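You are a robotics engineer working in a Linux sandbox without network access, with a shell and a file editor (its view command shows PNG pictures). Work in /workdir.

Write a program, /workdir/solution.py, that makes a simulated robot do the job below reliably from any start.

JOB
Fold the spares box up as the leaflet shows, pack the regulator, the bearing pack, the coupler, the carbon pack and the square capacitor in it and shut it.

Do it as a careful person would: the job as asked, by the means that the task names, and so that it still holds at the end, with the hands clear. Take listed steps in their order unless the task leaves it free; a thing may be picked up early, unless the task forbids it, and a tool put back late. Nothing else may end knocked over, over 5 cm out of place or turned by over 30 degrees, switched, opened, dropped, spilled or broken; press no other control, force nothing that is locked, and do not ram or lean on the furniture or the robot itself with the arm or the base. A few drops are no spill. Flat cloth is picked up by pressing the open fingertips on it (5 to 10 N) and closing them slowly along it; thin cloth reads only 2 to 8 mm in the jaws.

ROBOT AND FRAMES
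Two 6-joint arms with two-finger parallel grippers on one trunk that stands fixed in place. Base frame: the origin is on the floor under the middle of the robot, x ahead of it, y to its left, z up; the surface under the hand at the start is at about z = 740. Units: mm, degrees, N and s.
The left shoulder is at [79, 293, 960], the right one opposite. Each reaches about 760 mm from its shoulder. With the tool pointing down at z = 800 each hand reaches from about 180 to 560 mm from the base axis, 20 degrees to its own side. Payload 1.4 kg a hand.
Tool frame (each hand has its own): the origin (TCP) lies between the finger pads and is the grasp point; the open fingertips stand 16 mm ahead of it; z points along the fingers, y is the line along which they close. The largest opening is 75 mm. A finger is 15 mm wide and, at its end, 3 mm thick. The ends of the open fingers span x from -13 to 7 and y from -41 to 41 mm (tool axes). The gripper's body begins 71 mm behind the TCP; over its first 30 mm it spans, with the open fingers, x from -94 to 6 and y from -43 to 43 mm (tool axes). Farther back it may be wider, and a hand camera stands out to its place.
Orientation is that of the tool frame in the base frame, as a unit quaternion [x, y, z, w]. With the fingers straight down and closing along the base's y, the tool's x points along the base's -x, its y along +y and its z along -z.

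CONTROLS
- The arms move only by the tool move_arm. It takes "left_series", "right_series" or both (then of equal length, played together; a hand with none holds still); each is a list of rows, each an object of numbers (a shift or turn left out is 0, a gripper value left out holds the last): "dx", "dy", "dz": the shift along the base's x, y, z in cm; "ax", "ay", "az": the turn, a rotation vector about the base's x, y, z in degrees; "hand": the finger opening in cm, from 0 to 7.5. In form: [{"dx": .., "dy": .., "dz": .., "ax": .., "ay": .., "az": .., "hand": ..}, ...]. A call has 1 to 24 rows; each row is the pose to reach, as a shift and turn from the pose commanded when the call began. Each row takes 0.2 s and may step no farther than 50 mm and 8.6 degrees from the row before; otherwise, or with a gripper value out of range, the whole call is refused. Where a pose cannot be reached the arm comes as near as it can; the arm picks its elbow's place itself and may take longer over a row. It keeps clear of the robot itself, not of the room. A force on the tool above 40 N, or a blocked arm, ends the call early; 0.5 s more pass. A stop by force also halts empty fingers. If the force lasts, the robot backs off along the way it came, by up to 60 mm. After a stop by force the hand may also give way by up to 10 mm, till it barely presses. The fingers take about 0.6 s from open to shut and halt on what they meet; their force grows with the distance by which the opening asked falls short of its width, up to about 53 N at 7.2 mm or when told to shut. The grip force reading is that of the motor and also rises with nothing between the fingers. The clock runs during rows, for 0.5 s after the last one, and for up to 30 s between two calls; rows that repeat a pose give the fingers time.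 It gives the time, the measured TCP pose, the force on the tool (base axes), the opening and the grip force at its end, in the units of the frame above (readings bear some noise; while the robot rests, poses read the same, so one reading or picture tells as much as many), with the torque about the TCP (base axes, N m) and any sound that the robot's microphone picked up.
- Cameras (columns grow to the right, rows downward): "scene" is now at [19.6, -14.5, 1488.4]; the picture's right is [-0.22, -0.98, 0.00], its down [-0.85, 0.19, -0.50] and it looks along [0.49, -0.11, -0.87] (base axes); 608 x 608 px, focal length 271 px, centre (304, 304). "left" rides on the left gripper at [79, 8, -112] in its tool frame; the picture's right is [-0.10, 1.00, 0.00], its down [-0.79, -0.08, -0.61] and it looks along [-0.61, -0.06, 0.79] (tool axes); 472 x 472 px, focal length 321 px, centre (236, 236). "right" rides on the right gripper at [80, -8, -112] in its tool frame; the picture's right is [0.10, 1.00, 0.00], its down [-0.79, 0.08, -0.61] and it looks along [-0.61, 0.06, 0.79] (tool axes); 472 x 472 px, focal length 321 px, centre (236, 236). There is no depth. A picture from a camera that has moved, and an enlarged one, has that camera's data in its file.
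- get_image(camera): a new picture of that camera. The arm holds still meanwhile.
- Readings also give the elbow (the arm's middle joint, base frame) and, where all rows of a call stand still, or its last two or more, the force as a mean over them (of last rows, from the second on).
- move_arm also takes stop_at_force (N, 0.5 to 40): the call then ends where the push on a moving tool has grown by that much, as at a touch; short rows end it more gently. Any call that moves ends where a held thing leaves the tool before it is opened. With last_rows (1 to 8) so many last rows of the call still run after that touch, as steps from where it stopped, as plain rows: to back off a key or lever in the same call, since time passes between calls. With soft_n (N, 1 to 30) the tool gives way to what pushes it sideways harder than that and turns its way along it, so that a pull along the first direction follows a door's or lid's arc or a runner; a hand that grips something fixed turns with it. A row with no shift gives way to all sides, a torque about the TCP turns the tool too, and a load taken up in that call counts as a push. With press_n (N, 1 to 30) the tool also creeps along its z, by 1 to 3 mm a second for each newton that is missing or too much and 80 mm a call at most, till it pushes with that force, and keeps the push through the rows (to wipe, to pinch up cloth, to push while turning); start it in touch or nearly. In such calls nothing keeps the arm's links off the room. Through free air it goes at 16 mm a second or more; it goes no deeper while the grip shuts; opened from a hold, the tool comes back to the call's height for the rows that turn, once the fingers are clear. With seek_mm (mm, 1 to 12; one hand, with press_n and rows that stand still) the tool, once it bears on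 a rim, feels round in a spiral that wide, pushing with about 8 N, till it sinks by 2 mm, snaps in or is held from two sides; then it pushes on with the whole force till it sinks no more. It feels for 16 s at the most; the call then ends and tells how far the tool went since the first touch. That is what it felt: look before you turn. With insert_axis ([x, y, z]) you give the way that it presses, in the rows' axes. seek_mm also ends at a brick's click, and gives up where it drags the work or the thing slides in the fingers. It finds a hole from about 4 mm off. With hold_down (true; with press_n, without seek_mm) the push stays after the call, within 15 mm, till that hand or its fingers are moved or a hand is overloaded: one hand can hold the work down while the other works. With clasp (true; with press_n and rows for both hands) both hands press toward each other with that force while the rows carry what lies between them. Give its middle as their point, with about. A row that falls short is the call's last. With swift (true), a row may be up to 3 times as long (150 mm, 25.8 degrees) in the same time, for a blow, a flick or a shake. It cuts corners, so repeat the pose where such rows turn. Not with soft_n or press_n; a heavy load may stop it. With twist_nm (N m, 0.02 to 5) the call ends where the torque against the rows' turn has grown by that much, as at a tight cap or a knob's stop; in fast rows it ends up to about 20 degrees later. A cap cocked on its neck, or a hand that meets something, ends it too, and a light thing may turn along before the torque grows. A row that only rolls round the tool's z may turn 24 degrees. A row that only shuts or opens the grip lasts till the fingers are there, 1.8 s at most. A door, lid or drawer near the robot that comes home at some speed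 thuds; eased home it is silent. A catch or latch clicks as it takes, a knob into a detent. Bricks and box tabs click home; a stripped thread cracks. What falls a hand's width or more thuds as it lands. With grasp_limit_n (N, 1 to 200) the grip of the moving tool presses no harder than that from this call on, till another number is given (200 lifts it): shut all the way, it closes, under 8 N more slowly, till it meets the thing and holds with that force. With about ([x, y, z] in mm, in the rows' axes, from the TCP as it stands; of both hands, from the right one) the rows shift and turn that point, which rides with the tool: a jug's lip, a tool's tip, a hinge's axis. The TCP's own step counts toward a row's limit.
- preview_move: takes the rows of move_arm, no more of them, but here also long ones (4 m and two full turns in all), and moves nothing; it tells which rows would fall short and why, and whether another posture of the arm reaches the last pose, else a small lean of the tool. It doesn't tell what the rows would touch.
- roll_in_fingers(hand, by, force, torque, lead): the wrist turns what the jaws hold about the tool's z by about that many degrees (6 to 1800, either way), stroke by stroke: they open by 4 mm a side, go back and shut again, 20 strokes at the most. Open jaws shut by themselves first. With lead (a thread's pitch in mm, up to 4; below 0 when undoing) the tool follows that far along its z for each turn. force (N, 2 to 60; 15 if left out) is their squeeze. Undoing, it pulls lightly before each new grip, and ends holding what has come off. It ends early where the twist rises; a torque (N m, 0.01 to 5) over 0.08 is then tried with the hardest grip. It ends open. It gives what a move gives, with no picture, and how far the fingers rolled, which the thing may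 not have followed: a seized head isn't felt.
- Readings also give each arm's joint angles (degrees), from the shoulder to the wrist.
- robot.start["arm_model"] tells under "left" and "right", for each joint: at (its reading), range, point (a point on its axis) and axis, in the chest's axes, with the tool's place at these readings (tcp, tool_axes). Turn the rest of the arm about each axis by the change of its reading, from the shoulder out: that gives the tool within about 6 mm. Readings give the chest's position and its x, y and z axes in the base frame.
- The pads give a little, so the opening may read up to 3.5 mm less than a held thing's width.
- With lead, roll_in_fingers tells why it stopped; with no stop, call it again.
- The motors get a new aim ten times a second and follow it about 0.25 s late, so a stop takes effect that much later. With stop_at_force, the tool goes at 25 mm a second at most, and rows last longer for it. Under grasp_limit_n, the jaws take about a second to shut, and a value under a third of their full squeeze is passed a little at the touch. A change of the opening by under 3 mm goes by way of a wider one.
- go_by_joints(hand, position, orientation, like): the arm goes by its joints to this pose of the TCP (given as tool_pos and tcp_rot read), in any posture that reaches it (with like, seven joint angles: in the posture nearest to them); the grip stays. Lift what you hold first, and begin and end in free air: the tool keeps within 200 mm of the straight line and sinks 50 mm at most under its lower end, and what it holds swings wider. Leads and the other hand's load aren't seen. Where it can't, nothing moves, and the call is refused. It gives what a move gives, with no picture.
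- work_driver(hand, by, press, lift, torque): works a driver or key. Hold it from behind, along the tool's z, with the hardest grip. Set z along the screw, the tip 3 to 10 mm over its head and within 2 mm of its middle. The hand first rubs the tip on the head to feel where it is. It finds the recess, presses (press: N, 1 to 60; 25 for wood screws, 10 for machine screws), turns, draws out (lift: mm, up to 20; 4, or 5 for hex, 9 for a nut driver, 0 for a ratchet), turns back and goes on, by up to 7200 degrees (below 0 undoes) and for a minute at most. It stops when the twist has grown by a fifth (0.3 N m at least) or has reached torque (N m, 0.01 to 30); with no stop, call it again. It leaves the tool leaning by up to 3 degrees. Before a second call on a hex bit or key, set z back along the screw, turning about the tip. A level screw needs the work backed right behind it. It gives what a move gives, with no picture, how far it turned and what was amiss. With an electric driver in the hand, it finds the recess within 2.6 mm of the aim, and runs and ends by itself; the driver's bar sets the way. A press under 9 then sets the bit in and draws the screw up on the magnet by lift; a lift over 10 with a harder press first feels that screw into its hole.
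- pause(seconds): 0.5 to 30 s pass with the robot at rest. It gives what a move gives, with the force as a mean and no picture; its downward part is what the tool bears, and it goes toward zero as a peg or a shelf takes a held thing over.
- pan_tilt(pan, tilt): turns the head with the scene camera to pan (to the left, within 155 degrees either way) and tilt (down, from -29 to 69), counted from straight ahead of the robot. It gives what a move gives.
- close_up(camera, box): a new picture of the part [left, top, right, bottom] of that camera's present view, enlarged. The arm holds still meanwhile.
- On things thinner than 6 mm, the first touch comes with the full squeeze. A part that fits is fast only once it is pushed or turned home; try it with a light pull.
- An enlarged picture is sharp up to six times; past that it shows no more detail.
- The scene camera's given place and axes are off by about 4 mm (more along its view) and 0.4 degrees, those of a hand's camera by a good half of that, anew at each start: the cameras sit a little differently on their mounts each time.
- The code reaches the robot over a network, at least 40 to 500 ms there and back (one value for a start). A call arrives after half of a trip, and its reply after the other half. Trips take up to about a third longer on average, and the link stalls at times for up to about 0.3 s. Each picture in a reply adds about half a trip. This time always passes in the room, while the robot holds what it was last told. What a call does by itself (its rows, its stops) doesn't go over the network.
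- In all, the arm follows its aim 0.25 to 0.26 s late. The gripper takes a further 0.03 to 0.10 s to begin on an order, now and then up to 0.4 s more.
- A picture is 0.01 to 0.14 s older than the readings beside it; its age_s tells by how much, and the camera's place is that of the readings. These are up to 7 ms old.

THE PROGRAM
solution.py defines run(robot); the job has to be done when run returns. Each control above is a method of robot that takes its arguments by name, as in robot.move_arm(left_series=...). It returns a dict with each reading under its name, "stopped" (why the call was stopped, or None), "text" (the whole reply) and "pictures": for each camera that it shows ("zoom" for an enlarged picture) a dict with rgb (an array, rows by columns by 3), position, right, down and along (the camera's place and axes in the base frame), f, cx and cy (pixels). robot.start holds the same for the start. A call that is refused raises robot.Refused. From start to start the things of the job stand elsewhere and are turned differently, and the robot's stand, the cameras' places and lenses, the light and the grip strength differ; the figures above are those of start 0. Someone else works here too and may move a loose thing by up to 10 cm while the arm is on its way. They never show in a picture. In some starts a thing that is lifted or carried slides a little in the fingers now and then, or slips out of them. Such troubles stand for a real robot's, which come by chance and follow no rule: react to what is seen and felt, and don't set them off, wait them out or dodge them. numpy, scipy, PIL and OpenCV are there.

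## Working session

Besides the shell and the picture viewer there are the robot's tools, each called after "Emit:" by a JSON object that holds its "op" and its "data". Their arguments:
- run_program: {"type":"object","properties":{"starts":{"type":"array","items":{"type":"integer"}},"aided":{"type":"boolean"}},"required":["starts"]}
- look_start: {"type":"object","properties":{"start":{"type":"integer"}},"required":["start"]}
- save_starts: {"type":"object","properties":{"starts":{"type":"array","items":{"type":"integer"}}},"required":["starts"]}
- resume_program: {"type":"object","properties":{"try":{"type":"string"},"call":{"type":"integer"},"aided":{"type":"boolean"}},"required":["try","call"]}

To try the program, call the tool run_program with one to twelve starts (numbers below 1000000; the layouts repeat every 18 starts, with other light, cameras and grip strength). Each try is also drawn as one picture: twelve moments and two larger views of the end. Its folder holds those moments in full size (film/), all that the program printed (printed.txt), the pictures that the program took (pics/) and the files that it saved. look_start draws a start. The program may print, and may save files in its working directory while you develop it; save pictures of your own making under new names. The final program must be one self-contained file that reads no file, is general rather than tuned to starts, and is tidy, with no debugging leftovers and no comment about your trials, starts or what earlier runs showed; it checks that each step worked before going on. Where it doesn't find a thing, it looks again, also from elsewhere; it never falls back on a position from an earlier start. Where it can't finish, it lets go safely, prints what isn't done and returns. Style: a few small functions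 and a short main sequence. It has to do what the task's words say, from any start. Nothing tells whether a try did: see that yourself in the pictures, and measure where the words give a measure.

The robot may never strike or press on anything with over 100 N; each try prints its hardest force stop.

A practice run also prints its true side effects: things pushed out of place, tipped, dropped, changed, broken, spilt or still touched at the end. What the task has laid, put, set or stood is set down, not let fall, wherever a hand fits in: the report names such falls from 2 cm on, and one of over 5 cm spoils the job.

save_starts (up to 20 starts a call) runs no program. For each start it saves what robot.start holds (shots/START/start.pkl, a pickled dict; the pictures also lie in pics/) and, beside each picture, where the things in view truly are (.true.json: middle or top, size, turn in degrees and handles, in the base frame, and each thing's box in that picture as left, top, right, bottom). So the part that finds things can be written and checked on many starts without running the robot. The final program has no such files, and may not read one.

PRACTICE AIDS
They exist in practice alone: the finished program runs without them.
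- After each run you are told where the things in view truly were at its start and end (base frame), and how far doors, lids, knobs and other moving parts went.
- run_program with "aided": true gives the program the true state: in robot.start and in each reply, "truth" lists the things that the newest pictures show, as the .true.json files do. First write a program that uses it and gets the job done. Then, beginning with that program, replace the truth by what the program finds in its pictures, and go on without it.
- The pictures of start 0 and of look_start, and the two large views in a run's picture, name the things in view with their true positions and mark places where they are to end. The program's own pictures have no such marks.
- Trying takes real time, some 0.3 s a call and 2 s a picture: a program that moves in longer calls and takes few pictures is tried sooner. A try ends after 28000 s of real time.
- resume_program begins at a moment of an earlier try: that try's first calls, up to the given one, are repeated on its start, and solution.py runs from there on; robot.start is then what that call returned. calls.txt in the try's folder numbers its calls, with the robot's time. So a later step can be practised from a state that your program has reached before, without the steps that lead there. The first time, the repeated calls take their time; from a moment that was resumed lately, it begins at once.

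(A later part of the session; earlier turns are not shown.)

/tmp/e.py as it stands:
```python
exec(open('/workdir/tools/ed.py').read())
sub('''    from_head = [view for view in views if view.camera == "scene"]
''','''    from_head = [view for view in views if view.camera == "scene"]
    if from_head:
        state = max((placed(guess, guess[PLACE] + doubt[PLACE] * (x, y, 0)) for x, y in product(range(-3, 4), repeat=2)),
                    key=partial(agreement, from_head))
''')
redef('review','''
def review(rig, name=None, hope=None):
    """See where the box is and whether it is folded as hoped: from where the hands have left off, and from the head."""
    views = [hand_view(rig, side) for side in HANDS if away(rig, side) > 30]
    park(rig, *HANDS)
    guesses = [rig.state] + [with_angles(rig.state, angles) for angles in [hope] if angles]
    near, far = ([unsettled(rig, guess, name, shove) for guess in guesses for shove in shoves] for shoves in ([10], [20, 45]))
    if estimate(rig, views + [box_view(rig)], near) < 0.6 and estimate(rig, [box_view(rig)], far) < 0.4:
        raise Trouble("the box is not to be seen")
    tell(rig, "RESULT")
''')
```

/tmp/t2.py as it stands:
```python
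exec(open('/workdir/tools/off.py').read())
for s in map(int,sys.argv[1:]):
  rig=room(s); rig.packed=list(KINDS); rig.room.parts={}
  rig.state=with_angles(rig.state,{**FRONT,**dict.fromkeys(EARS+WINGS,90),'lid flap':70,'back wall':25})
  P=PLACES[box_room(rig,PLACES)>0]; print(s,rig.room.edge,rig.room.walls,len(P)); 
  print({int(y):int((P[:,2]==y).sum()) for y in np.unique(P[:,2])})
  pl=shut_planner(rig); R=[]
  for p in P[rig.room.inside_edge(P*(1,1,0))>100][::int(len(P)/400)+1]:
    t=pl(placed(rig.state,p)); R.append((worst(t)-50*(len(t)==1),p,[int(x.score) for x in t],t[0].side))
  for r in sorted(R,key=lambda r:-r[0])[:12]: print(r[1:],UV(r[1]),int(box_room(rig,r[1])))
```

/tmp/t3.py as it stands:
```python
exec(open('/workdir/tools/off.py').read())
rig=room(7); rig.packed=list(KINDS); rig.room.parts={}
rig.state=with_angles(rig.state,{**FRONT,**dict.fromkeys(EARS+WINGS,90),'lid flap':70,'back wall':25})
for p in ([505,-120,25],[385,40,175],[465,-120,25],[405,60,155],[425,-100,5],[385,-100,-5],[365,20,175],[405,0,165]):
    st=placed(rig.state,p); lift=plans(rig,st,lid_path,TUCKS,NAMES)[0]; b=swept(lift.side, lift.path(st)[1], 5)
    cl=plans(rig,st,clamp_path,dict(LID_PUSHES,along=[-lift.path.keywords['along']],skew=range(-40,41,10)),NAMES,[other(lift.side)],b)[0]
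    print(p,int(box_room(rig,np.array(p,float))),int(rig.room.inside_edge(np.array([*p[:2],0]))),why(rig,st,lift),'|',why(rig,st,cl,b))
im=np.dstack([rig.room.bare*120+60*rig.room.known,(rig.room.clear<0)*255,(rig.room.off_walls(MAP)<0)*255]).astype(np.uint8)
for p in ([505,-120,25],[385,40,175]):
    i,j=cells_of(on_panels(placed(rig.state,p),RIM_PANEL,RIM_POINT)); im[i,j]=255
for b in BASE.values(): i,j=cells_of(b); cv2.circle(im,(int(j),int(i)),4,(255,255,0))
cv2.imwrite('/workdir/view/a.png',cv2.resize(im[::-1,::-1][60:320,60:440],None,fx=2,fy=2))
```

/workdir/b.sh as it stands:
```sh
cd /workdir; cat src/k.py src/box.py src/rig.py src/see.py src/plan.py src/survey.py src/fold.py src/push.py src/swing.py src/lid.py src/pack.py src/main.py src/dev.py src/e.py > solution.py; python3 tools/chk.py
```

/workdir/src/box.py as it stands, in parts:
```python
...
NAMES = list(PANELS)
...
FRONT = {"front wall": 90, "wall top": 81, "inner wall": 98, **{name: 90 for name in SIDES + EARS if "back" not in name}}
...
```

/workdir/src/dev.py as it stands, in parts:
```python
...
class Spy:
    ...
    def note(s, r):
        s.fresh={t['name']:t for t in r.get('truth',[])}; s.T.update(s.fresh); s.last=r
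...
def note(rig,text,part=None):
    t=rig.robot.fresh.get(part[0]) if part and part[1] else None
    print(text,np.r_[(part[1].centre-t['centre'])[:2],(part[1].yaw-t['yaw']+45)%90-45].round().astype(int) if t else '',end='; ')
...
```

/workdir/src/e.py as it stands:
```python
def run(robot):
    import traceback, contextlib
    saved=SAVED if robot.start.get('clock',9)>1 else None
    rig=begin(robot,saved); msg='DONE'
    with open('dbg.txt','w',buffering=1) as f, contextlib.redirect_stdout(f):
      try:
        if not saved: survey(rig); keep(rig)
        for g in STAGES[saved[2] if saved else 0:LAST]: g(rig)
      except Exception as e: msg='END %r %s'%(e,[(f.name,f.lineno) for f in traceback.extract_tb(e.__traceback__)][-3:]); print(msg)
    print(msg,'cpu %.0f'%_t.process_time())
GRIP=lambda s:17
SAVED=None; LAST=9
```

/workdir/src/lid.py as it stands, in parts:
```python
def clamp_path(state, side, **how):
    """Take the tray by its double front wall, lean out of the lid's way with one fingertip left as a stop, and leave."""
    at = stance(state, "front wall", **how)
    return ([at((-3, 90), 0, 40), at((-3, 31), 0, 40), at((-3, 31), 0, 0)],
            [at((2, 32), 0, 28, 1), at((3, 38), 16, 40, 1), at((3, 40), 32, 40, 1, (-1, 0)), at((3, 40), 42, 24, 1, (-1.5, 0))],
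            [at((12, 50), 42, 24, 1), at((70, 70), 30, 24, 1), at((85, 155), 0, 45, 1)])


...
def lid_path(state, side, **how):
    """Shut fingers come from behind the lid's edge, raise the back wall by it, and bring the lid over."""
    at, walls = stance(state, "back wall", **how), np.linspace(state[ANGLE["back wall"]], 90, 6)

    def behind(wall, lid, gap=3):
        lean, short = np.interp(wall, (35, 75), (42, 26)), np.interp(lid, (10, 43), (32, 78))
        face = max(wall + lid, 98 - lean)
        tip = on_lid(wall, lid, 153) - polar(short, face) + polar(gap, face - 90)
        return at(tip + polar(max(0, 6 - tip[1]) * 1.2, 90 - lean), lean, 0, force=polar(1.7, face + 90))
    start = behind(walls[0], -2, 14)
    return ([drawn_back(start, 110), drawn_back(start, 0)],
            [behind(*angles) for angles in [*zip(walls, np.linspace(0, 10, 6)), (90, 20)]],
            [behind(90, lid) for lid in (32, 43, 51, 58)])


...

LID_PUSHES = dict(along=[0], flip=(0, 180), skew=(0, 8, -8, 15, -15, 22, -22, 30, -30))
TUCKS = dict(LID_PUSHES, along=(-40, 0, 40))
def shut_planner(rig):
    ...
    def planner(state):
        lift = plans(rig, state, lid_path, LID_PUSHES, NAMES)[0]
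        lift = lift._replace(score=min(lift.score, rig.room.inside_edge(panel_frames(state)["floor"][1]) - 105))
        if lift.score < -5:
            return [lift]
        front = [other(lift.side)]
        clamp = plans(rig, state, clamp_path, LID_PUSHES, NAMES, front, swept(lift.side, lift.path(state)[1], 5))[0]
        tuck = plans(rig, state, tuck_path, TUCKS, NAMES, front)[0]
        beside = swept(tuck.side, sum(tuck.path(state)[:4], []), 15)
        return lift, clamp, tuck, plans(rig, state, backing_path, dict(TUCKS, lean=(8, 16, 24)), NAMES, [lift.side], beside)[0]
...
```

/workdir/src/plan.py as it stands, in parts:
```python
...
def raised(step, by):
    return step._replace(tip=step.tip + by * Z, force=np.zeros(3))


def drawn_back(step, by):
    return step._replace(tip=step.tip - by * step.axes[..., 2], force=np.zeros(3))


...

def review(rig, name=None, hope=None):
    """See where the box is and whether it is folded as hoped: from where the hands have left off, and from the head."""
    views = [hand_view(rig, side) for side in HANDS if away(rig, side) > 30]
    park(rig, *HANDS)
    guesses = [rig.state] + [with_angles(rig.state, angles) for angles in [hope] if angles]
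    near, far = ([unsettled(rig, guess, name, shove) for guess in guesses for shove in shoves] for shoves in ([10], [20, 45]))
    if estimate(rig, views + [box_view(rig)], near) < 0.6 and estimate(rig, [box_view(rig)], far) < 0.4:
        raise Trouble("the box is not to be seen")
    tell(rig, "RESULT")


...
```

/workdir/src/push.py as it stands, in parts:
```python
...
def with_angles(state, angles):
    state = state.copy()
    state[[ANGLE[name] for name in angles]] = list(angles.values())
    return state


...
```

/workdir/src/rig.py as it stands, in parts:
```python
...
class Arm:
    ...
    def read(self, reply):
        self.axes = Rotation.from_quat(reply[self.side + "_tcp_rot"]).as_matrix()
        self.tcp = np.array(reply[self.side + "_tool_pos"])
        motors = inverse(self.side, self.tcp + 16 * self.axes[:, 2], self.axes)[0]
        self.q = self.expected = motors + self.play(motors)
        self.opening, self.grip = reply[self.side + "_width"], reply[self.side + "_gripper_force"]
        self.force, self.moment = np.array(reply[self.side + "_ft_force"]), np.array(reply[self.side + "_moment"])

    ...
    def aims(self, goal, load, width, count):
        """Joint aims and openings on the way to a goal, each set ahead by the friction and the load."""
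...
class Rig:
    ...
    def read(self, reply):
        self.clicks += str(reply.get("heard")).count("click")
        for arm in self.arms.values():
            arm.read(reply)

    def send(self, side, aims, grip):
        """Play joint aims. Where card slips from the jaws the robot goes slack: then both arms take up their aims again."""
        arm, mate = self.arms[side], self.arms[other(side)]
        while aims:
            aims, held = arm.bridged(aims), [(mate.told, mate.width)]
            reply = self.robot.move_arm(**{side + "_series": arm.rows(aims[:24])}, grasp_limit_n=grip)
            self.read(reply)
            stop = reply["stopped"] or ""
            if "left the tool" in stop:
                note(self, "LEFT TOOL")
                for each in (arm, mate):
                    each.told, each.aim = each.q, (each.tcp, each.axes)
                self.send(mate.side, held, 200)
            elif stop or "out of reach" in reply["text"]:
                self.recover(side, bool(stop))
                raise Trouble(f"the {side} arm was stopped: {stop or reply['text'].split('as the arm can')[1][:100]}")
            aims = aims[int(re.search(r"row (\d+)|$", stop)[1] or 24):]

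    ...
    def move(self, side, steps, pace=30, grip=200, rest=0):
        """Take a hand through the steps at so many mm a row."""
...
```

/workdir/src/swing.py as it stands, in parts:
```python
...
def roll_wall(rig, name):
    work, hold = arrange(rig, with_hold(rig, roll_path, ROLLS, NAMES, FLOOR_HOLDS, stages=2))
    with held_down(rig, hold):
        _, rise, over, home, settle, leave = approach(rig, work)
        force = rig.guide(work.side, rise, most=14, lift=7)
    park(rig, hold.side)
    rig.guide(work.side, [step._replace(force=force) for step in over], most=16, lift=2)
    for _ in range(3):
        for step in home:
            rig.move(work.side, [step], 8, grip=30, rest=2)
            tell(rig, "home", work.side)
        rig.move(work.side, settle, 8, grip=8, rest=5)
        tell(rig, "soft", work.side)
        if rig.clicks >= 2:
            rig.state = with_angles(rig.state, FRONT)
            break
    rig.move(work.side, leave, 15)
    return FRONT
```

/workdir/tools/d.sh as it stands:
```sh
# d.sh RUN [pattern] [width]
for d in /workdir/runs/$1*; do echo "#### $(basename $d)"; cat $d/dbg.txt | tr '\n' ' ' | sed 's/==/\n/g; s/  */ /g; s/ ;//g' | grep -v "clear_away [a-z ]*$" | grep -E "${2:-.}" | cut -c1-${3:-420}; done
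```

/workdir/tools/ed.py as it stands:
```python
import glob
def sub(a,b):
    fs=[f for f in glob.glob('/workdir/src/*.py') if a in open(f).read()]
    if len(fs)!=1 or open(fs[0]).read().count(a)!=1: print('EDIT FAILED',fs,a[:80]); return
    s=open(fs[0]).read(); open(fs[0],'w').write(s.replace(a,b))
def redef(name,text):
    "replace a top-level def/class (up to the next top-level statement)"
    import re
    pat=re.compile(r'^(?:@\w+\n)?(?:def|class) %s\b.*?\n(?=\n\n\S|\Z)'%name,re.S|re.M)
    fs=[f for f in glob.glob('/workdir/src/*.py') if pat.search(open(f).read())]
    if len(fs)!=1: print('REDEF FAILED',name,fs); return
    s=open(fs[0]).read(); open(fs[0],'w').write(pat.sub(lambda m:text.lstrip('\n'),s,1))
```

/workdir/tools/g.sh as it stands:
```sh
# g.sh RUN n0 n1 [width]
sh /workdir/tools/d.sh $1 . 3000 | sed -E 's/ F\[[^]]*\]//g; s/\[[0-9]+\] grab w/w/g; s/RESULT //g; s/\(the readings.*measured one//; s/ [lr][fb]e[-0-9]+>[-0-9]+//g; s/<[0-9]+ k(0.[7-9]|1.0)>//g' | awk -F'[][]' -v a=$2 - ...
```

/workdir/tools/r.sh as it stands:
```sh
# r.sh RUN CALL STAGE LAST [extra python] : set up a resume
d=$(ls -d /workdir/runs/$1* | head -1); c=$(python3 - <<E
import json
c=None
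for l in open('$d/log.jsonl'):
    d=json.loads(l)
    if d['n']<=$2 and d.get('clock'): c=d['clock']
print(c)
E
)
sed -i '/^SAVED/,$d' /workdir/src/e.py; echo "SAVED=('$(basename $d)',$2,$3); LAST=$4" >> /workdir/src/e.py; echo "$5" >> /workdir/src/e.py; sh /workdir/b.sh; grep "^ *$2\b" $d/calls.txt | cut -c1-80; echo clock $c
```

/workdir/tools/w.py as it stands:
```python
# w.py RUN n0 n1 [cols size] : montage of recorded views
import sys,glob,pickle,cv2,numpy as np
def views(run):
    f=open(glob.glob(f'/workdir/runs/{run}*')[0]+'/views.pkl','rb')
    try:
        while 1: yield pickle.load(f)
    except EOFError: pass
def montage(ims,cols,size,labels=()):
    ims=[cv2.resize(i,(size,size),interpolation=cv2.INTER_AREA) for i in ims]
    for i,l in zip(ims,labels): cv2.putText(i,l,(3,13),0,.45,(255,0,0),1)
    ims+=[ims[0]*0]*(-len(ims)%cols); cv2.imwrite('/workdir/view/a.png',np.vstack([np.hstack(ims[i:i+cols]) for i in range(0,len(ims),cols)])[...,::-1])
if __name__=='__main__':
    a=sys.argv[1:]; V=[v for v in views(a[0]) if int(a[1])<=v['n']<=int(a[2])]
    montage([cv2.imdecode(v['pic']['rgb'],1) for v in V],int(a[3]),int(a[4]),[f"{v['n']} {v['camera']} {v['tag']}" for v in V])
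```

View /workdir/view/a.png

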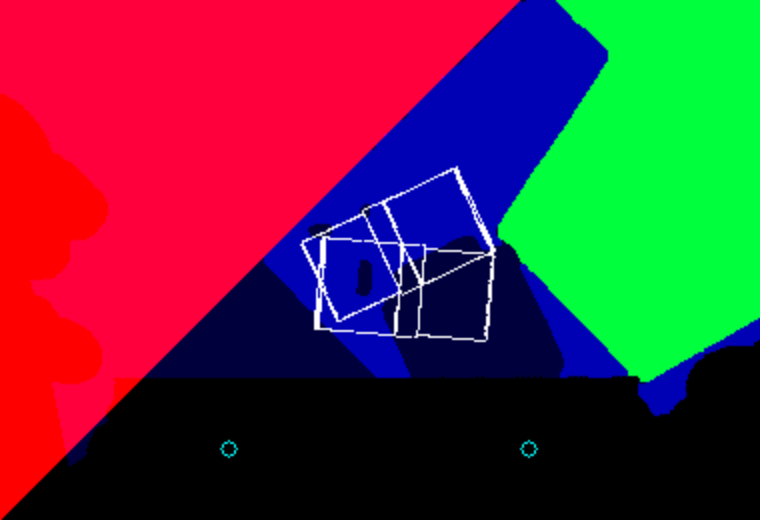

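```bash
cd /workdir; cat > /tmp/e3.py <<'E'
exec(open('/workdir/tools/ed.py').read())
sub("at((70, 70), 30, 24, 1), at((85, 155), 0, 45, 1)]","at((52, 68), 30, 24, 1), at((52, 150), 0, 24, 1)]")
sub("[drawn_back(start, 110), drawn_back(start, 0)]","[raised(drawn_back(start, 45), 60), drawn_back(start, 45), drawn_back(start, 0)]")
sub("skew=(0, 8, -8, 15, -15, 22, -22, 30, -30))","skew=range(-30, 31, 10))")
sub("clamp_path, LID_PUSHES, NAMES","clamp_path, dict(LID_PUSHES, skew=range(-40, 41, 10)), NAMES")
E
python3 /tmp/e3.py; sh b.sh; export OMP_NUM_THREADS=1; python3 /tmp/t2.py 7 & python3 /tmp/t3.py; wait
```

```text
[505, -120, 25] 2 300 l-0 [0, 0, -20] slack22@1,2/23 room26@2,10 plate5@1 table212@2,0 | r4 [0, 180, -30] slack39@7,4/28 room10@6,9 plate160@7 table196@6,1 mate57@3,10
[385, 40, 175] 7 102 r13 [0, 180, -10] slack45@0,4/45 room24@1,16 plate15@1 table207@2,1 | l-7 [0, 0, -40] slack23@7,2/24 room0@8,10 plate18@0 table192@1,9 mate53@3,16
[465, -120, 25] 14 272 l-5 [40, 0, -20] slack21@1,2/21 room17@2,10 plate1@1 table212@2,0 | r14 [-40, 180, -30] slack40@7,4/31 room20@6,9 plate163@6 table196@6,1 mate57@3,10
[405, 60, 155] 28 102 r7 [-40, 180, 10] slack35@8,3/36 room30@1,16 plate10@2 table190@2,1 | l-106 [40, 0, -40] slack44@7,4/44 room-97@8,16 plate114@0 table192@1,9 mate57@3,11
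[425, -100, 5] -9 229 l-31 [0, 0, -30] slack24@1,2/25 room-22@1,16 plate11@1 table214@2,0 | r16 [0, 180, 0] slack17@9,3/17 room16@7,11 plate121@3 table180@6,1 mate60@3,17
[385, -100, -5] -7 201 l-67 [0, 0, -30] slack34@1,2/34 room-58@0,16 plate26@13 table214@2,0 | r20 [0, 180, 0] slack24@9,3/25 room23@7,16 plate60@7 table180@6,1 mate60@3,8
[365, 20, 175] 2 102 r4 [-40, 180, -20] slack39@3,2/40 room16@2,11 plate10@1 table212@2,1 | l-4 [40, 0, -40] slack29@7,2/30 room3@8,10 plate38@0 table192@1,9 mate46@3,16
[405, 0, 165] -3 144 r-1 [0, 180, 0] slack35@0,3/36 room-1@1,16 plate3@1 table197@2,1 | l-15 [0, 0, -40] slack39@6,2/40 room-6@8,10 plate56@0 table192@1,9 mate57@3,11
7 (array([-0.7,  0.7,  0. ]), np.float64(-141.42135623730948)) [(array([0.7, 0.7, 0. ]), np.float64(475.17575695736))] 764
{-25: 20, -15: 25, -5: 33, 5: 40, 15: 37, 25: 40, 35: 41, 45: 44, 55: 29, 65: 20, 75: 22, 85: 18, 95: 22, 105: 20, 115: 18, 125: 26, 135: 36, 145: 25, 155: 22, 165: 25, 175: 22, 185: 11, 195: 9, 205: 8, 215: 15, 225: 46, 235: 50, 245: 40}
(array([ 485., -120.,   25.]), [0, 7, 17, 16], 'left') (258, 427) 7
(array([ 505., -120.,   25.]), [0, 4, 15, 18], 'left') (272, 441) 2
(array([505., -80.,  35.]), [-1, 10, 14, 15], 'left') (300, 413) 21
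(array([525., -80.,  35.]), [2, -1, 13, 18], 'left') (314, 427) 18
(array([ 505., -100.,   35.]), [-1, -1, 15, 18], 'left') (286, 427) 3
(array([ 345., -180.,    5.]), [-3, 0, 20, 16], 'left') (116, 371) 7
(array([545., -80.,  35.]), [7, -4, 13, 18], 'left') (328, 441) 4
(array([ 465., -140.,   15.]), [6, -5, 18, 18], 'left') (229, 427) 2
(array([385.,  40., 175.]), [-2, -7, 20, 18], 'right') (300, 243) 7
(array([ 525., -100.,   35.]), [4, -13, 13, 18], 'left') (300, 441) 2
(array([ 305., -200.,   -5.]), [-4, -31, 18, 16], 'left') (74, 357) 10
(array([405.,  60., 175.]), [-2, -35, 18, 18], 'right') (328, 243) 7
```

```bash
cd /workdir; sh tools/r.sh 086_start18 793 7 9; export OMP_NUM_THREADS=1; nohup python3 tools/dry.py 7 4 6 8 10 11 13 14 15 16 17 > /tmp/d1.txt 2>&1 &
```

```text
793 1895.1 s close_up
clock 1894.9
```

Emit:
{"op": "resume_program", "data": {"try": "086_start18", "call": 793, "aided": true}}

```text
start 18: the program ran to its end; ended at 2062 s after 62 calls; force stops 0; side effects: none; picture: runs/087_start18/film.png
truly, at the start (base frame, mm): spares box middle [326.0, -203.0, 741.0], turned 117.0 degrees; regulator middle [687.0, -154.0, 756.0], turned 138.0 degrees; spares box inside top [325.0, -204.0, 743.0], turned 117.0 degrees; bearing pack middle [620.0, 15.0, 749.0], turned 155.0 degrees; coupler middle [550.0, 172.0, 750.0], turned -149.0 degrees; carbon pack middle [649.0, 89.0, 750.0], turned 154.0 degrees; square capacitor middle [391.0, 28.0, 757.0], turned -9.0 degrees; spares box right side middle [275.0, -99.0, 741.0], turned to 0.0 degrees (shut 90.0, open 0.0); spares box right front ear middle [371.0, -51.0, 741.0], turned to -0.0 degrees (shut 90.0, open 0.0); spares box front wall middle [421.0,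 -156.0, 741.0], turned to -0.0 degrees (shut 90.0, open 0.0); spares box right back ear middle [181.0, -146.0, 741.0], turned to 0.0 degrees (shut 90.0, open 0.0); spares box wall top middle [445.0, -143.0, 741.0], turned to -0.0 degrees (shut 90.0, open 0.0); spares box back wall middle [232.0, -250.0, 741.0], turned to -0.0 degrees (shut 90.0, open 0.0); spares box inner wall middle [469.0, -131.0, 741.0], turned to 0.0 degrees (shut 90.0, open 0.0); spares box left side middle [378.0, -306.0, 741.0], turned to 0.0 degrees (shut 90.0, open 0.0); spares box left front ear middle [474.0, -258.0, 741.0], turned to -0.0 degrees (shut 90.0, open 0.0)
truly, at the end (base frame, mm): spares box middle [384.0, -163.0, 741.0], turned 5.0 degrees; regulator middle [334.0, -124.0, 759.0], turned 93.0 degrees; spares box inside top [384.0, -162.0, 743.0], turned 5.0 degrees; bearing pack middle [339.0, -197.0, 752.0], turned 95.0 degrees; coupler middle [384.0, -160.0, 753.0], turned 85.0 degrees; carbon pack middle [430.0, -190.0, 753.0], turned 4.0 degrees; square capacitor middle [428.0, -121.0, 760.0], turned -85.0 degrees; spares box lid flap middle [372.0, -4.0, 928.0], turned to 70.0 degrees (shut 90.0, open 0.0); yellow pole coil middle [137.0, -580.0, 755.0], turned -140.0 degrees; red pole coil middle [199.0, -643.0, 755.0], turned -144.0 degrees; blue pole coil middle [82.0, -635.0, 755.0], turned -129.0 degrees; spares box wall top middle [391.0, -242.0, 790.0], turned to 82.3 degrees (shut 90.0, open 0.0); spares box left lid wing middle [287.0, -40.0, 854.0], turned to 90.0 degrees (shut 90.0, open 0.0); spares box lid middle [373.0, -17.0, 844.0], turned to 27.6 degrees (shut 90.0, open 0.0); leaflet middle [545.0, -468.0, 873.0], turned -117.0 degrees; red pole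 coil middle [144.0, -698.0, 755.0], turned -127.0 degrees
truly, parts that move: spares box right side turns from 90 (shut) to 0 (open) degrees: 0 at the start, 0 to 138.5 on the way, 89 at the end; spares box right front ear turns from 90 (shut) to 0 (open) degrees: -0 at the start, -8.3 to 158.1 on the way, 89.6 at the end; spares box front wall turns from 90 (shut) to 0 (open) degrees: -0 at the start, -0.1 to 91.2 on the way, 89.4 at the end; spares box right back ear turns from 90 (shut) to 0 (open) degrees: 0 at the start, -8.2 to 153.3 on the way, 85.8 at the end; spares box wall top turns from 90 (shut) to 0 (open) degrees: -0 at the start, -0.1 to 109.9 on the way, 82.3 at the end; spares box back wall turns from 90 (shut) to 0 (open) degrees: -0 at the start, -1.7 to 90.5 on the way, 40.5 at the end; spares box inner wall turns from 90 (shut) to 0 (open) degrees: 0 at the start, -0.1 to 108 on the way, 96.8 at the end; spares box left side turns from 90 (shut) to 0 (open) degrees: 0 at the start, 0 to 139.6 on the way, 88.8 at the end
END Trouble('the lid does not stay folded') [('run', 1967), ('shut_lid', 1884), ('fold', 1796)] cpu 26
```

```bash
cd /workdir; cat runs/087*/dbg.txt | cut -c1-330
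```

```text
<794 k0.7 lf70>78 rlw92>85> [794] RESULT  box [346, -124, 15] lfe=90 llw=90 l=-1 lf=70 rlw=92 wt=81

== [794] shut lid   plan l5 al=0 fl=0 sk=30 | r20 al=0 fl=180 sk=0 | r19 al=-40 fl=180 sk=0 | l15 al=40 fl=0 sk=0 le=24
<796 k1.0 lf70>78 rlw92>85> <799 k0.7 lf70>78 rlw92>85> [800] lid w0 g37 F[-1 -1 -3] at[ -3 270  32] dp[-3  3  2] box [346, -124, 15] fw=90 iw=99 lbe=84 ls=89 rbe=85 rfe=90 rs=89
[802] lid w0 g37 F[  9 -11  -1] at[ -1  48 155] dp[-1  0  1] box [346, -124, 15] l=21
[803] lid w24 g1 F[ 8 -2 -3] at[  1 -77  51] dp[ 1 -2  1] box [347, -128, 14] iw=97 l=20
[804] lid w0 g37 F[  9 -13  -3] at[ 0 20 96] dp[0 0 1] box [347, -127, 14] bw=90 l=55
[805] lid w24 g0 F[-1  0  5] at[   1 -118  154] dp[1 3 3] box [347, -127, 14] lbe=90 rbe=90
<807 k1.0 rlw92>85 llw90>102> <809 k1.0 rlw92>85 llw90>102> lid: the right arm was stopped: stopped in row 1 (left hand): the arm was blocked (hand on something outside); the commanded pose is now the measured one
<818 k0.3 l28>56 rlw92>85 llw90>102[-4  8  1]> <819 k0.6 bw86>-1 l28>94 lf70>6 rlw92>-5 lbe90>108 llw90>104> [819] RESULT  box [350, -135, 13] bw=86 l=28

== [819] shut lid <822 k0.7 bw44>1 l28>92 lf70>7 rlw92>-5 lbe90>108 llw90>116> <829 k0.7 bw40>1 l28>76 lf70>-3 llw90>116> [829] RESULT  box [384, -164, 5] bw=40 lbe=85 rbe=86 rlw=85
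  plan l16 al=0 fl=0 sk=0 | r20 al=0 fl=180 sk=0 | r20 al=0 fl=180 sk=0 | l9 al=40 fl=0 sk=0 le=16
<831 k0.9 bw40>1 l28>76 lf70>-3 llw90>116> <834 k0.2 bw40>1 l28>76 lf70>-3 llw90>116> lid: the box is not where it was
<841 k0.6 bw40>1 l28>76 lf70>-3 rlw85>76 llw90>111> <842 k0.7 bw40>1 l28>76 lf70>-3 rlw85>75 llw90>111> [842] RESULT  box [384, -163, 5] 

== [842] shut lid   plan l15 al=0 fl=0 sk=0 | r18 al=0 fl=180 sk=0 | r18 al=40 fl=180 sk=0 | l12 al=40 fl=0 sk=0 le=8
<844 k0.9 bw40>1 l28>76 lf70>-3 rlw85>76 llw90>111> <847 k0.1 bw40>1 l28>76 lf70>-3 rlw85>76 llw90>111> lid: the box is not where it was
<854 k0.6 bw40>1 l28>76 lf70>-3 rlw85>76 llw90>111> <855 k0.7 bw40>1 l28>76 lf70>-3 rlw85>75 llw90>111> [855] RESULT  box [384, -163, 5] 
END Trouble('the lid does not stay folded') [('run', 1967), ('shut_lid', 1884), ('fold', 1796)]
```

```bash
cd /workdir; python3 - <<'E'
import json,glob
for l in open(glob.glob('/workdir/runs/087*/log.jsonl')[0]):
    d=json.loads(l)
    if 803<=d['n']<=813 and d['call']=='move_arm':
        print(d['n'],d['clock'],d['left_tool_pos'],d['left_ft_force'],d['left_joint angles'],[round(x,1) for x in d['arms']['left']['told']],d['right_tool_pos'],d['right_ft_force'],d['stopped'])
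E
grep -h -o "stopped in row[^;]*blocked[^;]*" runs/0[6-8]*/dbg.txt | sort | uniq -c; python3 tools/w.py 087 806 822 4 330
```

```text
803 1927.1 [339.0, -78.3, 909.5] [-12.0, 9.5, -0.7] [37.5, 52.7, 0.0, 57.4, 70.1, 51.3, 49.1] [-38.1, 54.4, -34.1, 68.0, 39.5, -49.9] [369.8, -208.4, 801.2] [-8.1, 0.4, 2.8] None
804 1930.1 [345.0, -103.4, 850.6] [-12.3, 10.7, 2.8] [39.5, 61.6, 0.0, 53.9, 63.1, 51.8, 51.7] [-40.0, 64.4, -38.3, 61.7, 36.6, -52.3] [369.8, -207.9, 802.1] [-7.6, 1.7, 2.6] None
805 1932.8 [345.3, -104.2, 849.7] [-11.8, 10.6, 2.6] [39.6, 61.7, 0.0, 53.7, 62.9, 51.8, 51.8] [-40.0, 64.4, -38.3, 61.7, 36.6, -52.3] [378.4, -237.4, 909.3] [0.6, 0.4, -5.0] None
808 1936.8 [345.4, -104.5, 849.3] [-11.3, 9.8, 2.7] [39.6, 61.8, 0.0, 53.7, 62.9, 51.9, 51.8] [-40.0, 64.4, -38.3, 61.7, 36.6, -52.3] [398.9, -169.4, 911.6] [-10.7, -4.8, -2.1] None
810 1938.1 [345.8, -103.9, 849.8] [-0.3, 0.2, 1.0] [39.5, 61.8, 0.0, 53.6, 63.0, 51.9, 51.7] [-40.0, 64.4, -38.3, 61.7, 36.6, -52.3] [398.2, -169.4, 912.3] [0.2, -0.4, 0.3] stopped in row 1 (left hand): the arm was blocked (hand on something outside); the commanded pose is now the measured one
811 1939.5 [345.3, -104.3, 849.6] [-4.8, 4.5, 1.3] [39.6, 61.8, 0.0, 53.6, 63.0, 51.9, 51.8] [-39.5, 58.1, -55.7, 84.2, 37.3, -51.8] [398.2, -169.4, 912.3] [-0.1, -0.9, -0.3] None
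      1 stopped in row 1 (left hand): the arm was blocked
      1 stopped in row 1 (left hand): the arm was blocked (hand on something outside)
```

```bash
cd /workdir; grep -n "^ *8\(0[5-9]\|10\) " runs/087*/calls.txt | cut -c1-300; python3 - <<'E'
import json,glob
for f in sorted(glob.glob('/workdir/runs/*/log.jsonl')):
  prev=None
  for l in open(f):
    if 'blocked' in l:
        d=json.loads(l); p=json.loads(prev) if prev else {}
        s='left' if '(left' in str(d['stopped']) else 'right'
        print(f.split('/')[-2],d['n'],d['stopped'][:95],p.get('clock'),d['clock'],p.get(s+'_tool_pos'),d[s+'_tool_pos'],p.get(s+'_ft_force'),p.get(s+'_joint angles'),[round(x,1) for x in p['arms'][s]['told']] if 'arms' in p else '')
    if '"move_arm"' in l: prev=l
E
```

```text
805:805 1932.8 s move_arm
806:806 1933.1 s get_image
807:807 1933.4 s close_up
808:808 1936.8 s move_arm
809:809 1937.0 s get_image
810:810 1938.1 s move_arm
023_start12 82 stopped in row 4 (left hand): the arm was blocked (hand on something outside); the commanded po 243.0 245.1 [381.7, -190.6, 757.5] [386.5, -194.8, 758.8] [-1.2, 1.2, 9.9] [64.5, 63.7, 0.0, 68.5, 9.3, 120.6, 7.9] [-64.5, 67.5, -19.9, 11.6, -29.4, -8.3]
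024_start12 84 stopped in row 1 (right hand): the arm was blocked (hand on something outside); the commanded p 253.4 254.9 [527.1, -158.3, 796.5] [528.9, -155.3, 797.5] [11.9, 4.5, -0.7] [17.8, 38.4, 0.0, 101.2, 5.9, 93.1, 1.7] [17.7, 38.5, 13.4, 14.2, 4.0, 0.4]
086_start30 459 stopped in row 1 (left hand): the arm was blocked; the commanded pose is now the measured one 984.4 985.7 [435.5, -51.5, 788.9] [439.6, -56.5, 795.1] [3.1, -4.0, 23.6] [42.8, 48.9, 0.0, 80.7, 25.0, 96.2, 28.1] [-42.4, 57.2, -4.0, 35.5, -10.6, -26.0]
087_start18 810 stopped in row 1 (left hand): the arm was blocked (hand on something outside); the commanded po 1936.8 1938.1 [345.4, -104.5, 849.3] [345.8, -103.9, 849.8] [-11.3, 9.8, 2.7] [39.6, 61.8, 0.0, 53.7, 62.9, 51.9, 51.8] [-40.0, 64.4, -38.3, 61.7, 36.6, -52.3]
```

View /workdir/view/a.png

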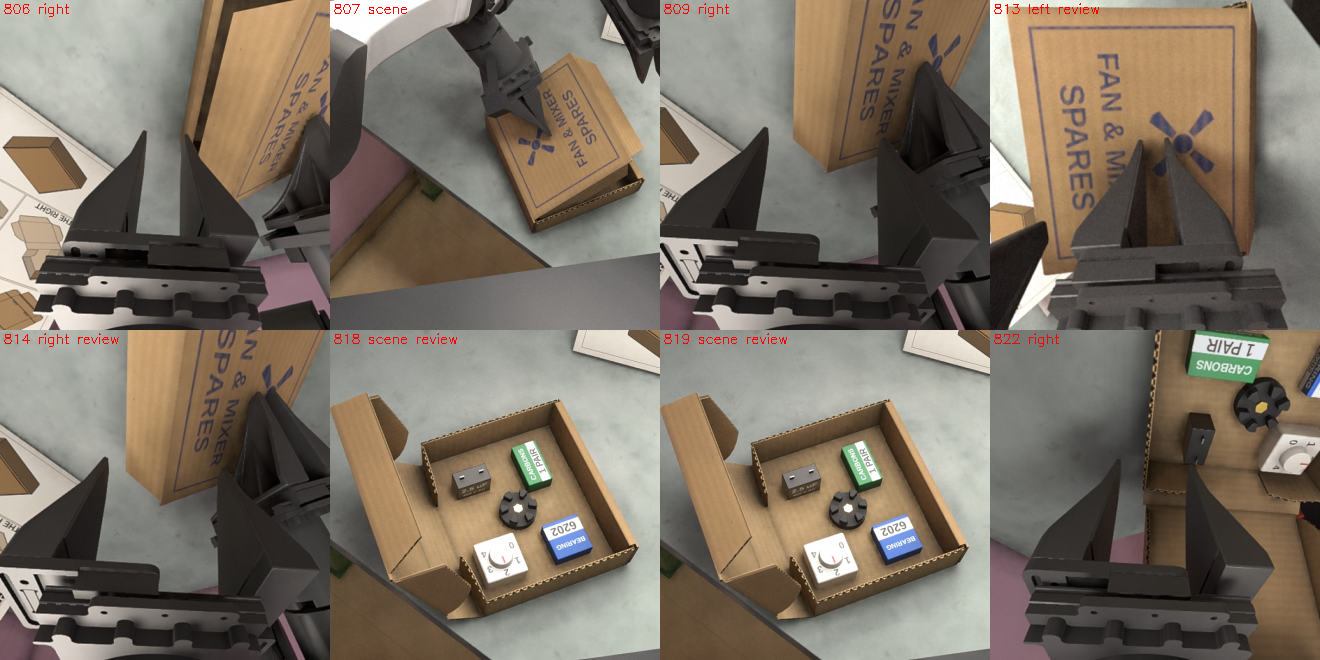

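```bash
cd /workdir; sh tools/g.sh 086_start21 530 700 2200; sh tools/g.sh 086_start30 419 500 1800; cat /tmp/d1.txt
```

```text
 [530] roll_wall wall top [538] box [319, -61, 136] plan l16 al=-10 fl=0 sk=-12 | r9 x=-50 y=15 ro=-80 le=15 sw=0 [566] guide w48 g1 at[ 10 -63 46] dp[0 2 2] box [319, -61, 136] fw=91 iw=13 lfe=103 ls=84 wt=69 LEFT TOOL [579] guide w27 g3 at[ 15 -69 16] dp[ 5 1 -2] box [314, -58, 136] tilt1 fw=88 iw=55 lfe=90 ls=90 rfe=90 rs=90 wt=97 LEFT TOOL [582] home w27 g4 at[ 14 -69 13] dp[ 4 6 -3] box [312, -58, 135] iw=61 [583] home w23 g16 at[ 13 -69 15] dp[ 3 10 -2] box [312, -59, 135] tilt1 fw=91 iw=74 lfe=92 ls=90 rfe=92 wt=87 [584] home w18 g20 at[ 14 -71 16] dp[ 4 11 -1] box [311, -60, 135] tilt1 iw=92 wt=76 [585] home w11 g12 at[ 14 -73 16] dp[ 4 12 -1] box [310, -61, 134] tilt1 iw=109 lfe=91 ls=88 rfe=91 wt=69 [586] home w10 g28 at[ 13 -73 16] dp[ 3 12 -2] box [310, -61, 134] tilt1 wt=71 [587] home w9 g28 at[ 13 -80 15] dp[ 3 -2 -4] box [316, -56, 135] tilt1 lfe=90 rfe=90 wt=70 [588] home w9 g28 at[ 14 -79 15] dp[ 3 -1 -5] box [315, -57, 135] tilt5 iw=110 [589] soft w9 g8 at[ 14 -77 15] dp[ 4 4 -4] box [313, -58, 135] iw=108 wt=72 <593 k1.0 wt56>105 iw60>0> [593] box [315, -65, 134] fw=53 iw=60 lfe=86 ls=86 rfe=88 rs=87 wt=56 
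 [593] roll_wall wall top plan l16 al=-10 fl=0 sk=-12 | r5 x=-50 y=15 ro=-80 le=15 sw=0 <599 k0.9 wt52>104 iw56>0 ls78>87> [615] guide w48 g0 at[ 10 -62 49] dp[1 2 4] box [313, -65, 135] fw=81 iw=49 lbe=87 lfe=106 ls=78 wt=44 [629] guide w33 g38 at[ 10 -62 31] dp[ 1 7 13] box [312, -67, 135] fw=91 iw=113 lfe=105 ls=92 rbe=91 rfe=97 wt=10 [630] home w32 g29 at[ 10 -60 34] dp[ 0 15 18] box [312, -67, 135] iw=112 lfe=103 wt=14 [631] home w32 g28 at[ 11 -61 33] dp[ 1 18 16] box [312, -67, 135] iw=113 lfe=102 rfe=96 wt=15 [632] home w29 g28 at[ 11 -64 33] dp[ 1 18 15] box [312, -67, 135] iw=116 lfe=99 rfe=95 rs=88 wt=17 [633] home w24 g22 at[ 11 -66 33] dp[ 1 19 15] box [312, -67, 135] iw=121 lfe=97 rfe=93 wt=18 [634] home w19 g27 at[ 11 -68 33] dp[ 1 16 15] box [312, -67, 135] lfe=95 rfe=92 wt=26 [635] home w9 g29 at[ 9 -75 19] dp[-1 3 0] box [314, -65, 134] tilt2 iw=118 lfe=90 ls=88 rfe=90 wt=61 [636] home w9 g29 at[ 10 -78 19] dp[ 0 -1 0] box [314, -61, 133] tilt4 [637] soft w9 g9 at[ 10 -77 19] dp[0 4 0] box [314, -62, 133] iw=117 wt=63 <641 k0.7 fw86>46 wt49>101 iw92>0 ls88>82> [641] box [334, -36, 140] fw=86 iw=92 rfe=89 wt=49 
 [641] roll_wall wall top plan l17 al=-10 fl=0 sk=-12 | r7 x=-50 y=15 ro=-80 le=15 sw=0 <647 k0.6 wt37>101 iw71>0> [661] guide w48 g0 at[ 10 -63 46] dp[0 1 1] box [333, -37, 140] fw=82 iw=67 ls=81 rs=87 wt=34 [675] guide w43 g59 at[ 12 -70 18] dp[2 0 1] box [332, -38, 139] fw=75 iw=116 lfe=88 ls=89 rs=89 wt=5 [676] home w43 g31 at[ 11 -69 16] dp[0 6 0] box [333, -38, 139] fw=80 lfe=92 ls=91 rfe=92 rs=91 wt=11 [677] home w43 g31 at[ 11 -70 15] dp[ 1 9 -1] box [333, -38, 139] lfe=90 rfe=91 [678] home w43 g31 at[ 11 -71 16] dp[ 1 10 -2] box [333, -37, 139] rfe=89 [679] home w43 g31 at[ 11 -78 16] dp[ 1 7 -2] box [338, -32, 139] iw=114 [680] home w43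 g31 at[ 11 -78 15] dp[ 1 6 -2] box [338, -31, 139] wt=12 [681] home w43 g31 at[ 12 -77 17] dp[ 2 2 -1] box [338, -31, 139] tilt1 fw=77 lfe=89 rs=90 wt=9 [682] home w43 g31 at[ 12 -77 18] dp[ 2 1 -1] box [338, -30, 139] fw=74 ls=89 wt=8 [683] soft w44 g11 at[ 12 -76 17] dp[ 2 5 -2] box [337, -30, 139] fw=77 iw=109 lfe=91 ls=90 rfe=91 wt=15 <687 k0.1 fw28>46 wt0>101 iw116>0[ -11 -308 -40]> <688 k0.4 fw28>47 wt0>40 iw116>0[-198 -177 -48]> END Trouble('the box is not to be seen') [('fold_front', 1829), ('fold', 1773), ('review', 753)] 
 [419] roll_wall wall top plan l12 al=-10 fl=0 sk=-24 | r8 x=-50 y=15 ro=0 le=15 sw=20 [445] guide w48 g0 at[ 10 -62 47] dp[0 2 2] box [420, -112, 166] fw=90 iw=6 lfe=115 ls=85 rfe=92 wt=78 wall top: the left arm was stopped: stopped in row 1 (left hand): the arm was blocked; the commanded pose is now the measured one <463 k0.9 wt61>88 iw33>0> [463] box [431, -134, 165] fw=52 iw=33 lfe=84 ls=80 rfe=86 wt=61 
 [463] roll_wall wall top plan l12 al=-10 fl=0 sk=-24 | r7 x=50 y=15 ro=-80 le=15 sw=0 <468 k0.8 wt61>88 iw33>0> [490] guide w48 g0 at[ 10 -62 46] dp[0 2 0] box [431, -135, 165] fw=87 iw=35 lfe=102 ls=84 rfe=89 wt=60 [503] guide w27 g2 at[ 9 -69 19] dp[-1 1 1] box [435, -136, 165] tilt1 fw=88 iw=60 lfe=90 ls=90 wt=94 [504] home w28 g9 at[ 10 -72 14] dp[ 0 4 -3] box [435, -135, 164] fw=90 iw=68 lfe=91 rs=90 wt=91 [505] home w24 g16 at[ 11 -73 15] dp[ 1 6 -3] box [434, -135, 165] iw=80 lfe=92 rfe=92 wt=82 [506] home w18 g17 at[ 11 -74 17] dp[ 1 7 -1] box [434, -136, 164] tilt1 iw=98 rbe=91 wt=72 [507] home w12 g17 at[ 10 -77 16] dp[ 0 8 -3] box [433, -137, 164] tilt1 iw=110 lfe=91 rfe=91 wt=69 [508] home w11 g27 at[ 11 -78 16] dp[ 1 7 -3] box [433, -137, 164] iw=111 [509] home w9 g27 at[ 14 -79 14] dp[ 4 -1 -6] box [432, -133, 165] lfe=90 rfe=90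 [510] home w9 g27 at[ 14 -81 14] dp[ 4 -3 -6] box [432, -132, 165] tilt3 [511] soft w10 g12 at[ 15 -82 14] dp[ 5 0 -6] box [431, -130, 165] iw=102 wt=79 [516] box [431, -130, 165] fw=90 iw=100 
## 7 clear:cp r20r15@30 clear:c r20r16@36 clear:bp l13l20@30[32, 0, 0] >135>115clear:c r16r15@36 clear:r r17r20@22 clear:cp r20r16@43 >95>55clear:c l13l20@30[0, 0, 10] clear:bp l14l20@30[32, 0, 0] >45>35>45>45clear:c r20r9@0 clear:bp r20r20@12 >105>85>75>65>75pack:cp r13r20@43[16, 20, 0] >75>35shut:l l-3r-2r15l18 cpu 130 sim 1714
## 4 clear:bp l20l13@30 clear:sc l20l10@43 clear:r l20l20@12 >145>145>125>75>45>5>15>25>25>15>35>-15>-5>5>95>165pack:sc l13l20@43[-8, 0, 10] cpu 84 sim 1484
## 6 clear:r l13l16@22[0, -20, 10] clear:sc r17r11@22 clear:cp l12l19@22[-24, 20, 0] clear:bp r18r20@22 >125>145>75>45>15>15>35>15>-25>-15>-5>15pack:c r13r20@55[0, -20, 10] >-5cpu 62 sim 1444
## 8 clear:bp r20r8@22 clear:r l20l13@12 >125>165>35>25>5>5>25>-15>-15>5>-15>45>85>155pack_parts r14l11r20r12l2 pack:r l20l2@22 pack:sc r12r9@48[0, 20, 10] >155cpu 68 sim 1421
## 10 clear:cp r20r16@36 clear:sc l20l20@12 clear:r l20l10@30 clear:c l20l11@36 >135>145>145>125>55>45>15>15>15>15>35>-25>-15>85>185pack:cp r3r6@36 cpu 74 sim 1443
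## 11 clear:r r17r20@30 >135>205>185>195>215>145>155pack:c l12l20@52[0, 20, 10] cpu 39 sim 1249
## 13 clear:cp l20l10@30 clear:r l20l8@12 >85>115>75>45>25>55>5>25>25pack:bp r19r20@43 pack:c r10r20@52[0, 0, 10] >15cpu 127 sim 1372
## 14 clear:sc r20r20@30 clear:bp l20l20@30 clear:r r20r16@36 >125>125clear:sc r20r20@30 clear:r r17r20@36 >95>45>15>-5>5>25>35>75>125>125>135>165cpu 122 sim 1484
## 15 clear:c r20r20@36 clear:bp l20l20@22 clear:cp l12l12@12[0, 20, 0] >155>145>125>65>45>25>25>35>45>55>105>115>115>45pack:r l11l20@48[0, 0, 10] >25cpu 105 sim 1458
## 16 clear:r l20l20@12 >105>115>115>125>85>55>25>35>55>105>105>125>165pack:sc l3l20@55[32, -20, 10] cpu 45 sim 1317
## 17 clear:bp l20l20@22 clear:c r20r20@30 >145>125>75>45>25>25>35>55>105>85>95>105>45pack:r r7r10@55[-8, 20, 10] >15cpu 84 sim 1447
```

```bash
cd /workdir; cat > /tmp/e4.py <<'E'
exec(open('/workdir/tools/ed.py').read())
sub('''            if "left the tool" in stop:
                note(self, "LEFT TOOL")''','''            if "left the tool" in stop or f"({mate.side} hand): the arm was blocked" in stop:
                note(self, "SLACK " + stop[17:50])''')
sub('''"""Play joint aims. Where card slips from the jaws the robot goes slack: then both arms take up their aims again."""''',
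'''"""Play joint aims. If the robot goes slack for slipping card or for the resting arm, both take up their aims again."""''')
sub('''    guesses = [rig.state] + [with_angles(rig.state, angles) for angles in [hope] if angles]
''','''    guesses = [rig.state] + [with_angles(rig.state, angles) for angles in (hope, *SPRUNG.get(name, ())) if angles]
''')
sub('''def review(rig, name=None, hope=None):''','''SPRUNG = {"lid": [{"back wall": wall, "lid": 22} for wall in (40, 60, 82)]}


def review(rig, name=None, hope=None):''')
sub('''            rig.state = with_angles(rig.state, FRONT)
            break
    rig.move(work.side, leave, 15)
    return FRONT''','''            rig.state = with_angles(rig.state, FRONT)
            break
    rig.move(work.side, leave, 15)
    return FRONT''')
E
python3 /tmp/e4.py; sh b.sh
```

```text
(no output)
```

Emit:
{"op": "resume_program", "data": {"try": "086_start18", "call": 793, "aided": true}}

```text
start 18: the program ran to its end; ended at 2093 s after 81 calls; force stops 0; side effects: none; picture: runs/088_start18/film.png
truly, at the start (base frame, mm): spares box middle [326.0, -203.0, 741.0], turned 117.0 degrees; regulator middle [687.0, -154.0, 756.0], turned 138.0 degrees; spares box inside top [325.0, -204.0, 743.0], turned 117.0 degrees; bearing pack middle [620.0, 15.0, 749.0], turned 155.0 degrees; coupler middle [550.0, 172.0, 750.0], turned -149.0 degrees; carbon pack middle [649.0, 89.0, 750.0], turned 154.0 degrees; square capacitor middle [391.0, 28.0, 757.0], turned -9.0 degrees; spares box right side middle [275.0, -99.0, 741.0], turned to 0.0 degrees (shut 90.0, open 0.0); spares box right front ear middle [371.0, -51.0, 741.0], turned to -0.0 degrees (shut 90.0, open 0.0); spares box front wall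 middle [421.0, -156.0, 741.0], turned to -0.0 degrees (shut 90.0, open 0.0); spares box right back ear middle [181.0, -146.0, 741.0], turned to 0.0 degrees (shut 90.0, open 0.0); spares box wall top middle [445.0, -143.0, 741.0], turned to -0.0 degrees (shut 90.0, open 0.0); spares box back wall middle [232.0, -250.0, 741.0], turned to -0.0 degrees (shut 90.0, open 0.0); spares box inner wall middle [469.0, -131.0, 741.0], turned to 0.0 degrees (shut 90.0, open 0.0); spares box left side middle [378.0, -306.0, 741.0], turned to 0.0 degrees (shut 90.0, open 0.0); spares box left front ear middle [474.0, -258.0, 741.0], turned to -0.0 degrees (shut 90.0, open 0.0)
truly, at the end (base frame, mm): spares box middle [369.0, -153.0, 741.0], turned 7.0 degrees; regulator middle [316.0, -133.0, 759.0], turned 93.0 degrees; spares box inside top [369.0, -151.0, 743.0], turned 7.0 degrees; bearing pack middle [324.0, -189.0, 752.0], turned 97.0 degrees; coupler middle [368.0, -148.0, 753.0], turned 88.0 degrees; carbon pack middle [415.0, -176.0, 753.0], turned 7.0 degrees; square capacitor middle [414.0, -119.0, 760.0], turned -80.0 degrees; spares box lid flap middle [353.0, -23.0, 936.0], turned to 70.6 degrees (shut 90.0, open 0.0); yellow pole coil middle [137.0, -580.0, 755.0], turned -140.0 degrees; red pole coil middle [199.0, -643.0, 755.0], turned -144.0 degrees; spares box left front ear middle [316.0, -239.0, 766.0], turned to 89.6 degrees (shut 90.0, open 0.0); spares box wall top middle [378.0, -231.0, 790.0], turned to 82.8 degrees (shut 90.0, open 0.0); spares box lid middle [353.0, -23.0, 851.0], turned to 31.9 degrees (shut 90.0, open 0.0); blue pole coil middle [82.0, -635.0, 755.0], turned -129.0 degrees; spares box left lid wing middle [267.0, -51.0, 858.0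], turned to 84.3 degrees (shut 90.0, open 0.0); leaflet middle [545.0, -468.0, 873.0], turned -117.0 degrees
truly, parts that move: spares box right side turns from 90 (shut) to 0 (open) degrees: 0 at the start, 0 to 89.1 on the way, 88.9 at the end; spares box right front ear turns from 90 (shut) to 0 (open) degrees: -0 at the start, -0 to 89.6 on the way, 89.6 at the end; spares box front wall turns from 90 (shut) to 0 (open) degrees: -0 at the start, -0 to 90.5 on the way, 89.4 at the end; spares box right back ear turns from 90 (shut) to 0 (open) degrees: 0 at the start, 0 to 122.7 on the way, 122.7 at the end; spares box wall top turns from 90 (shut) to 0 (open) degrees: -0 at the start, -0 to 82.8 on the way, 82.8 at the end; spares box back wall turns from 90 (shut) to 0 (open) degrees: -0 at the start, -0 to 90.5 on the way, 44.2 at the end; spares box inner wall turns from 90 (shut) to 0 (open) degrees: 0 at the start, 0 to 99 on the way, 96.3 at the end; spares box left side turns from 90 (shut) to 0 (open) degrees: 0 at the start, 0 to 88.9 on the way, 88.9 at the end
END Trouble('the lid does not stay folded') [('run', 1970), ('shut_lid', 1887), ('fold', 1799)] cpu 41
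```

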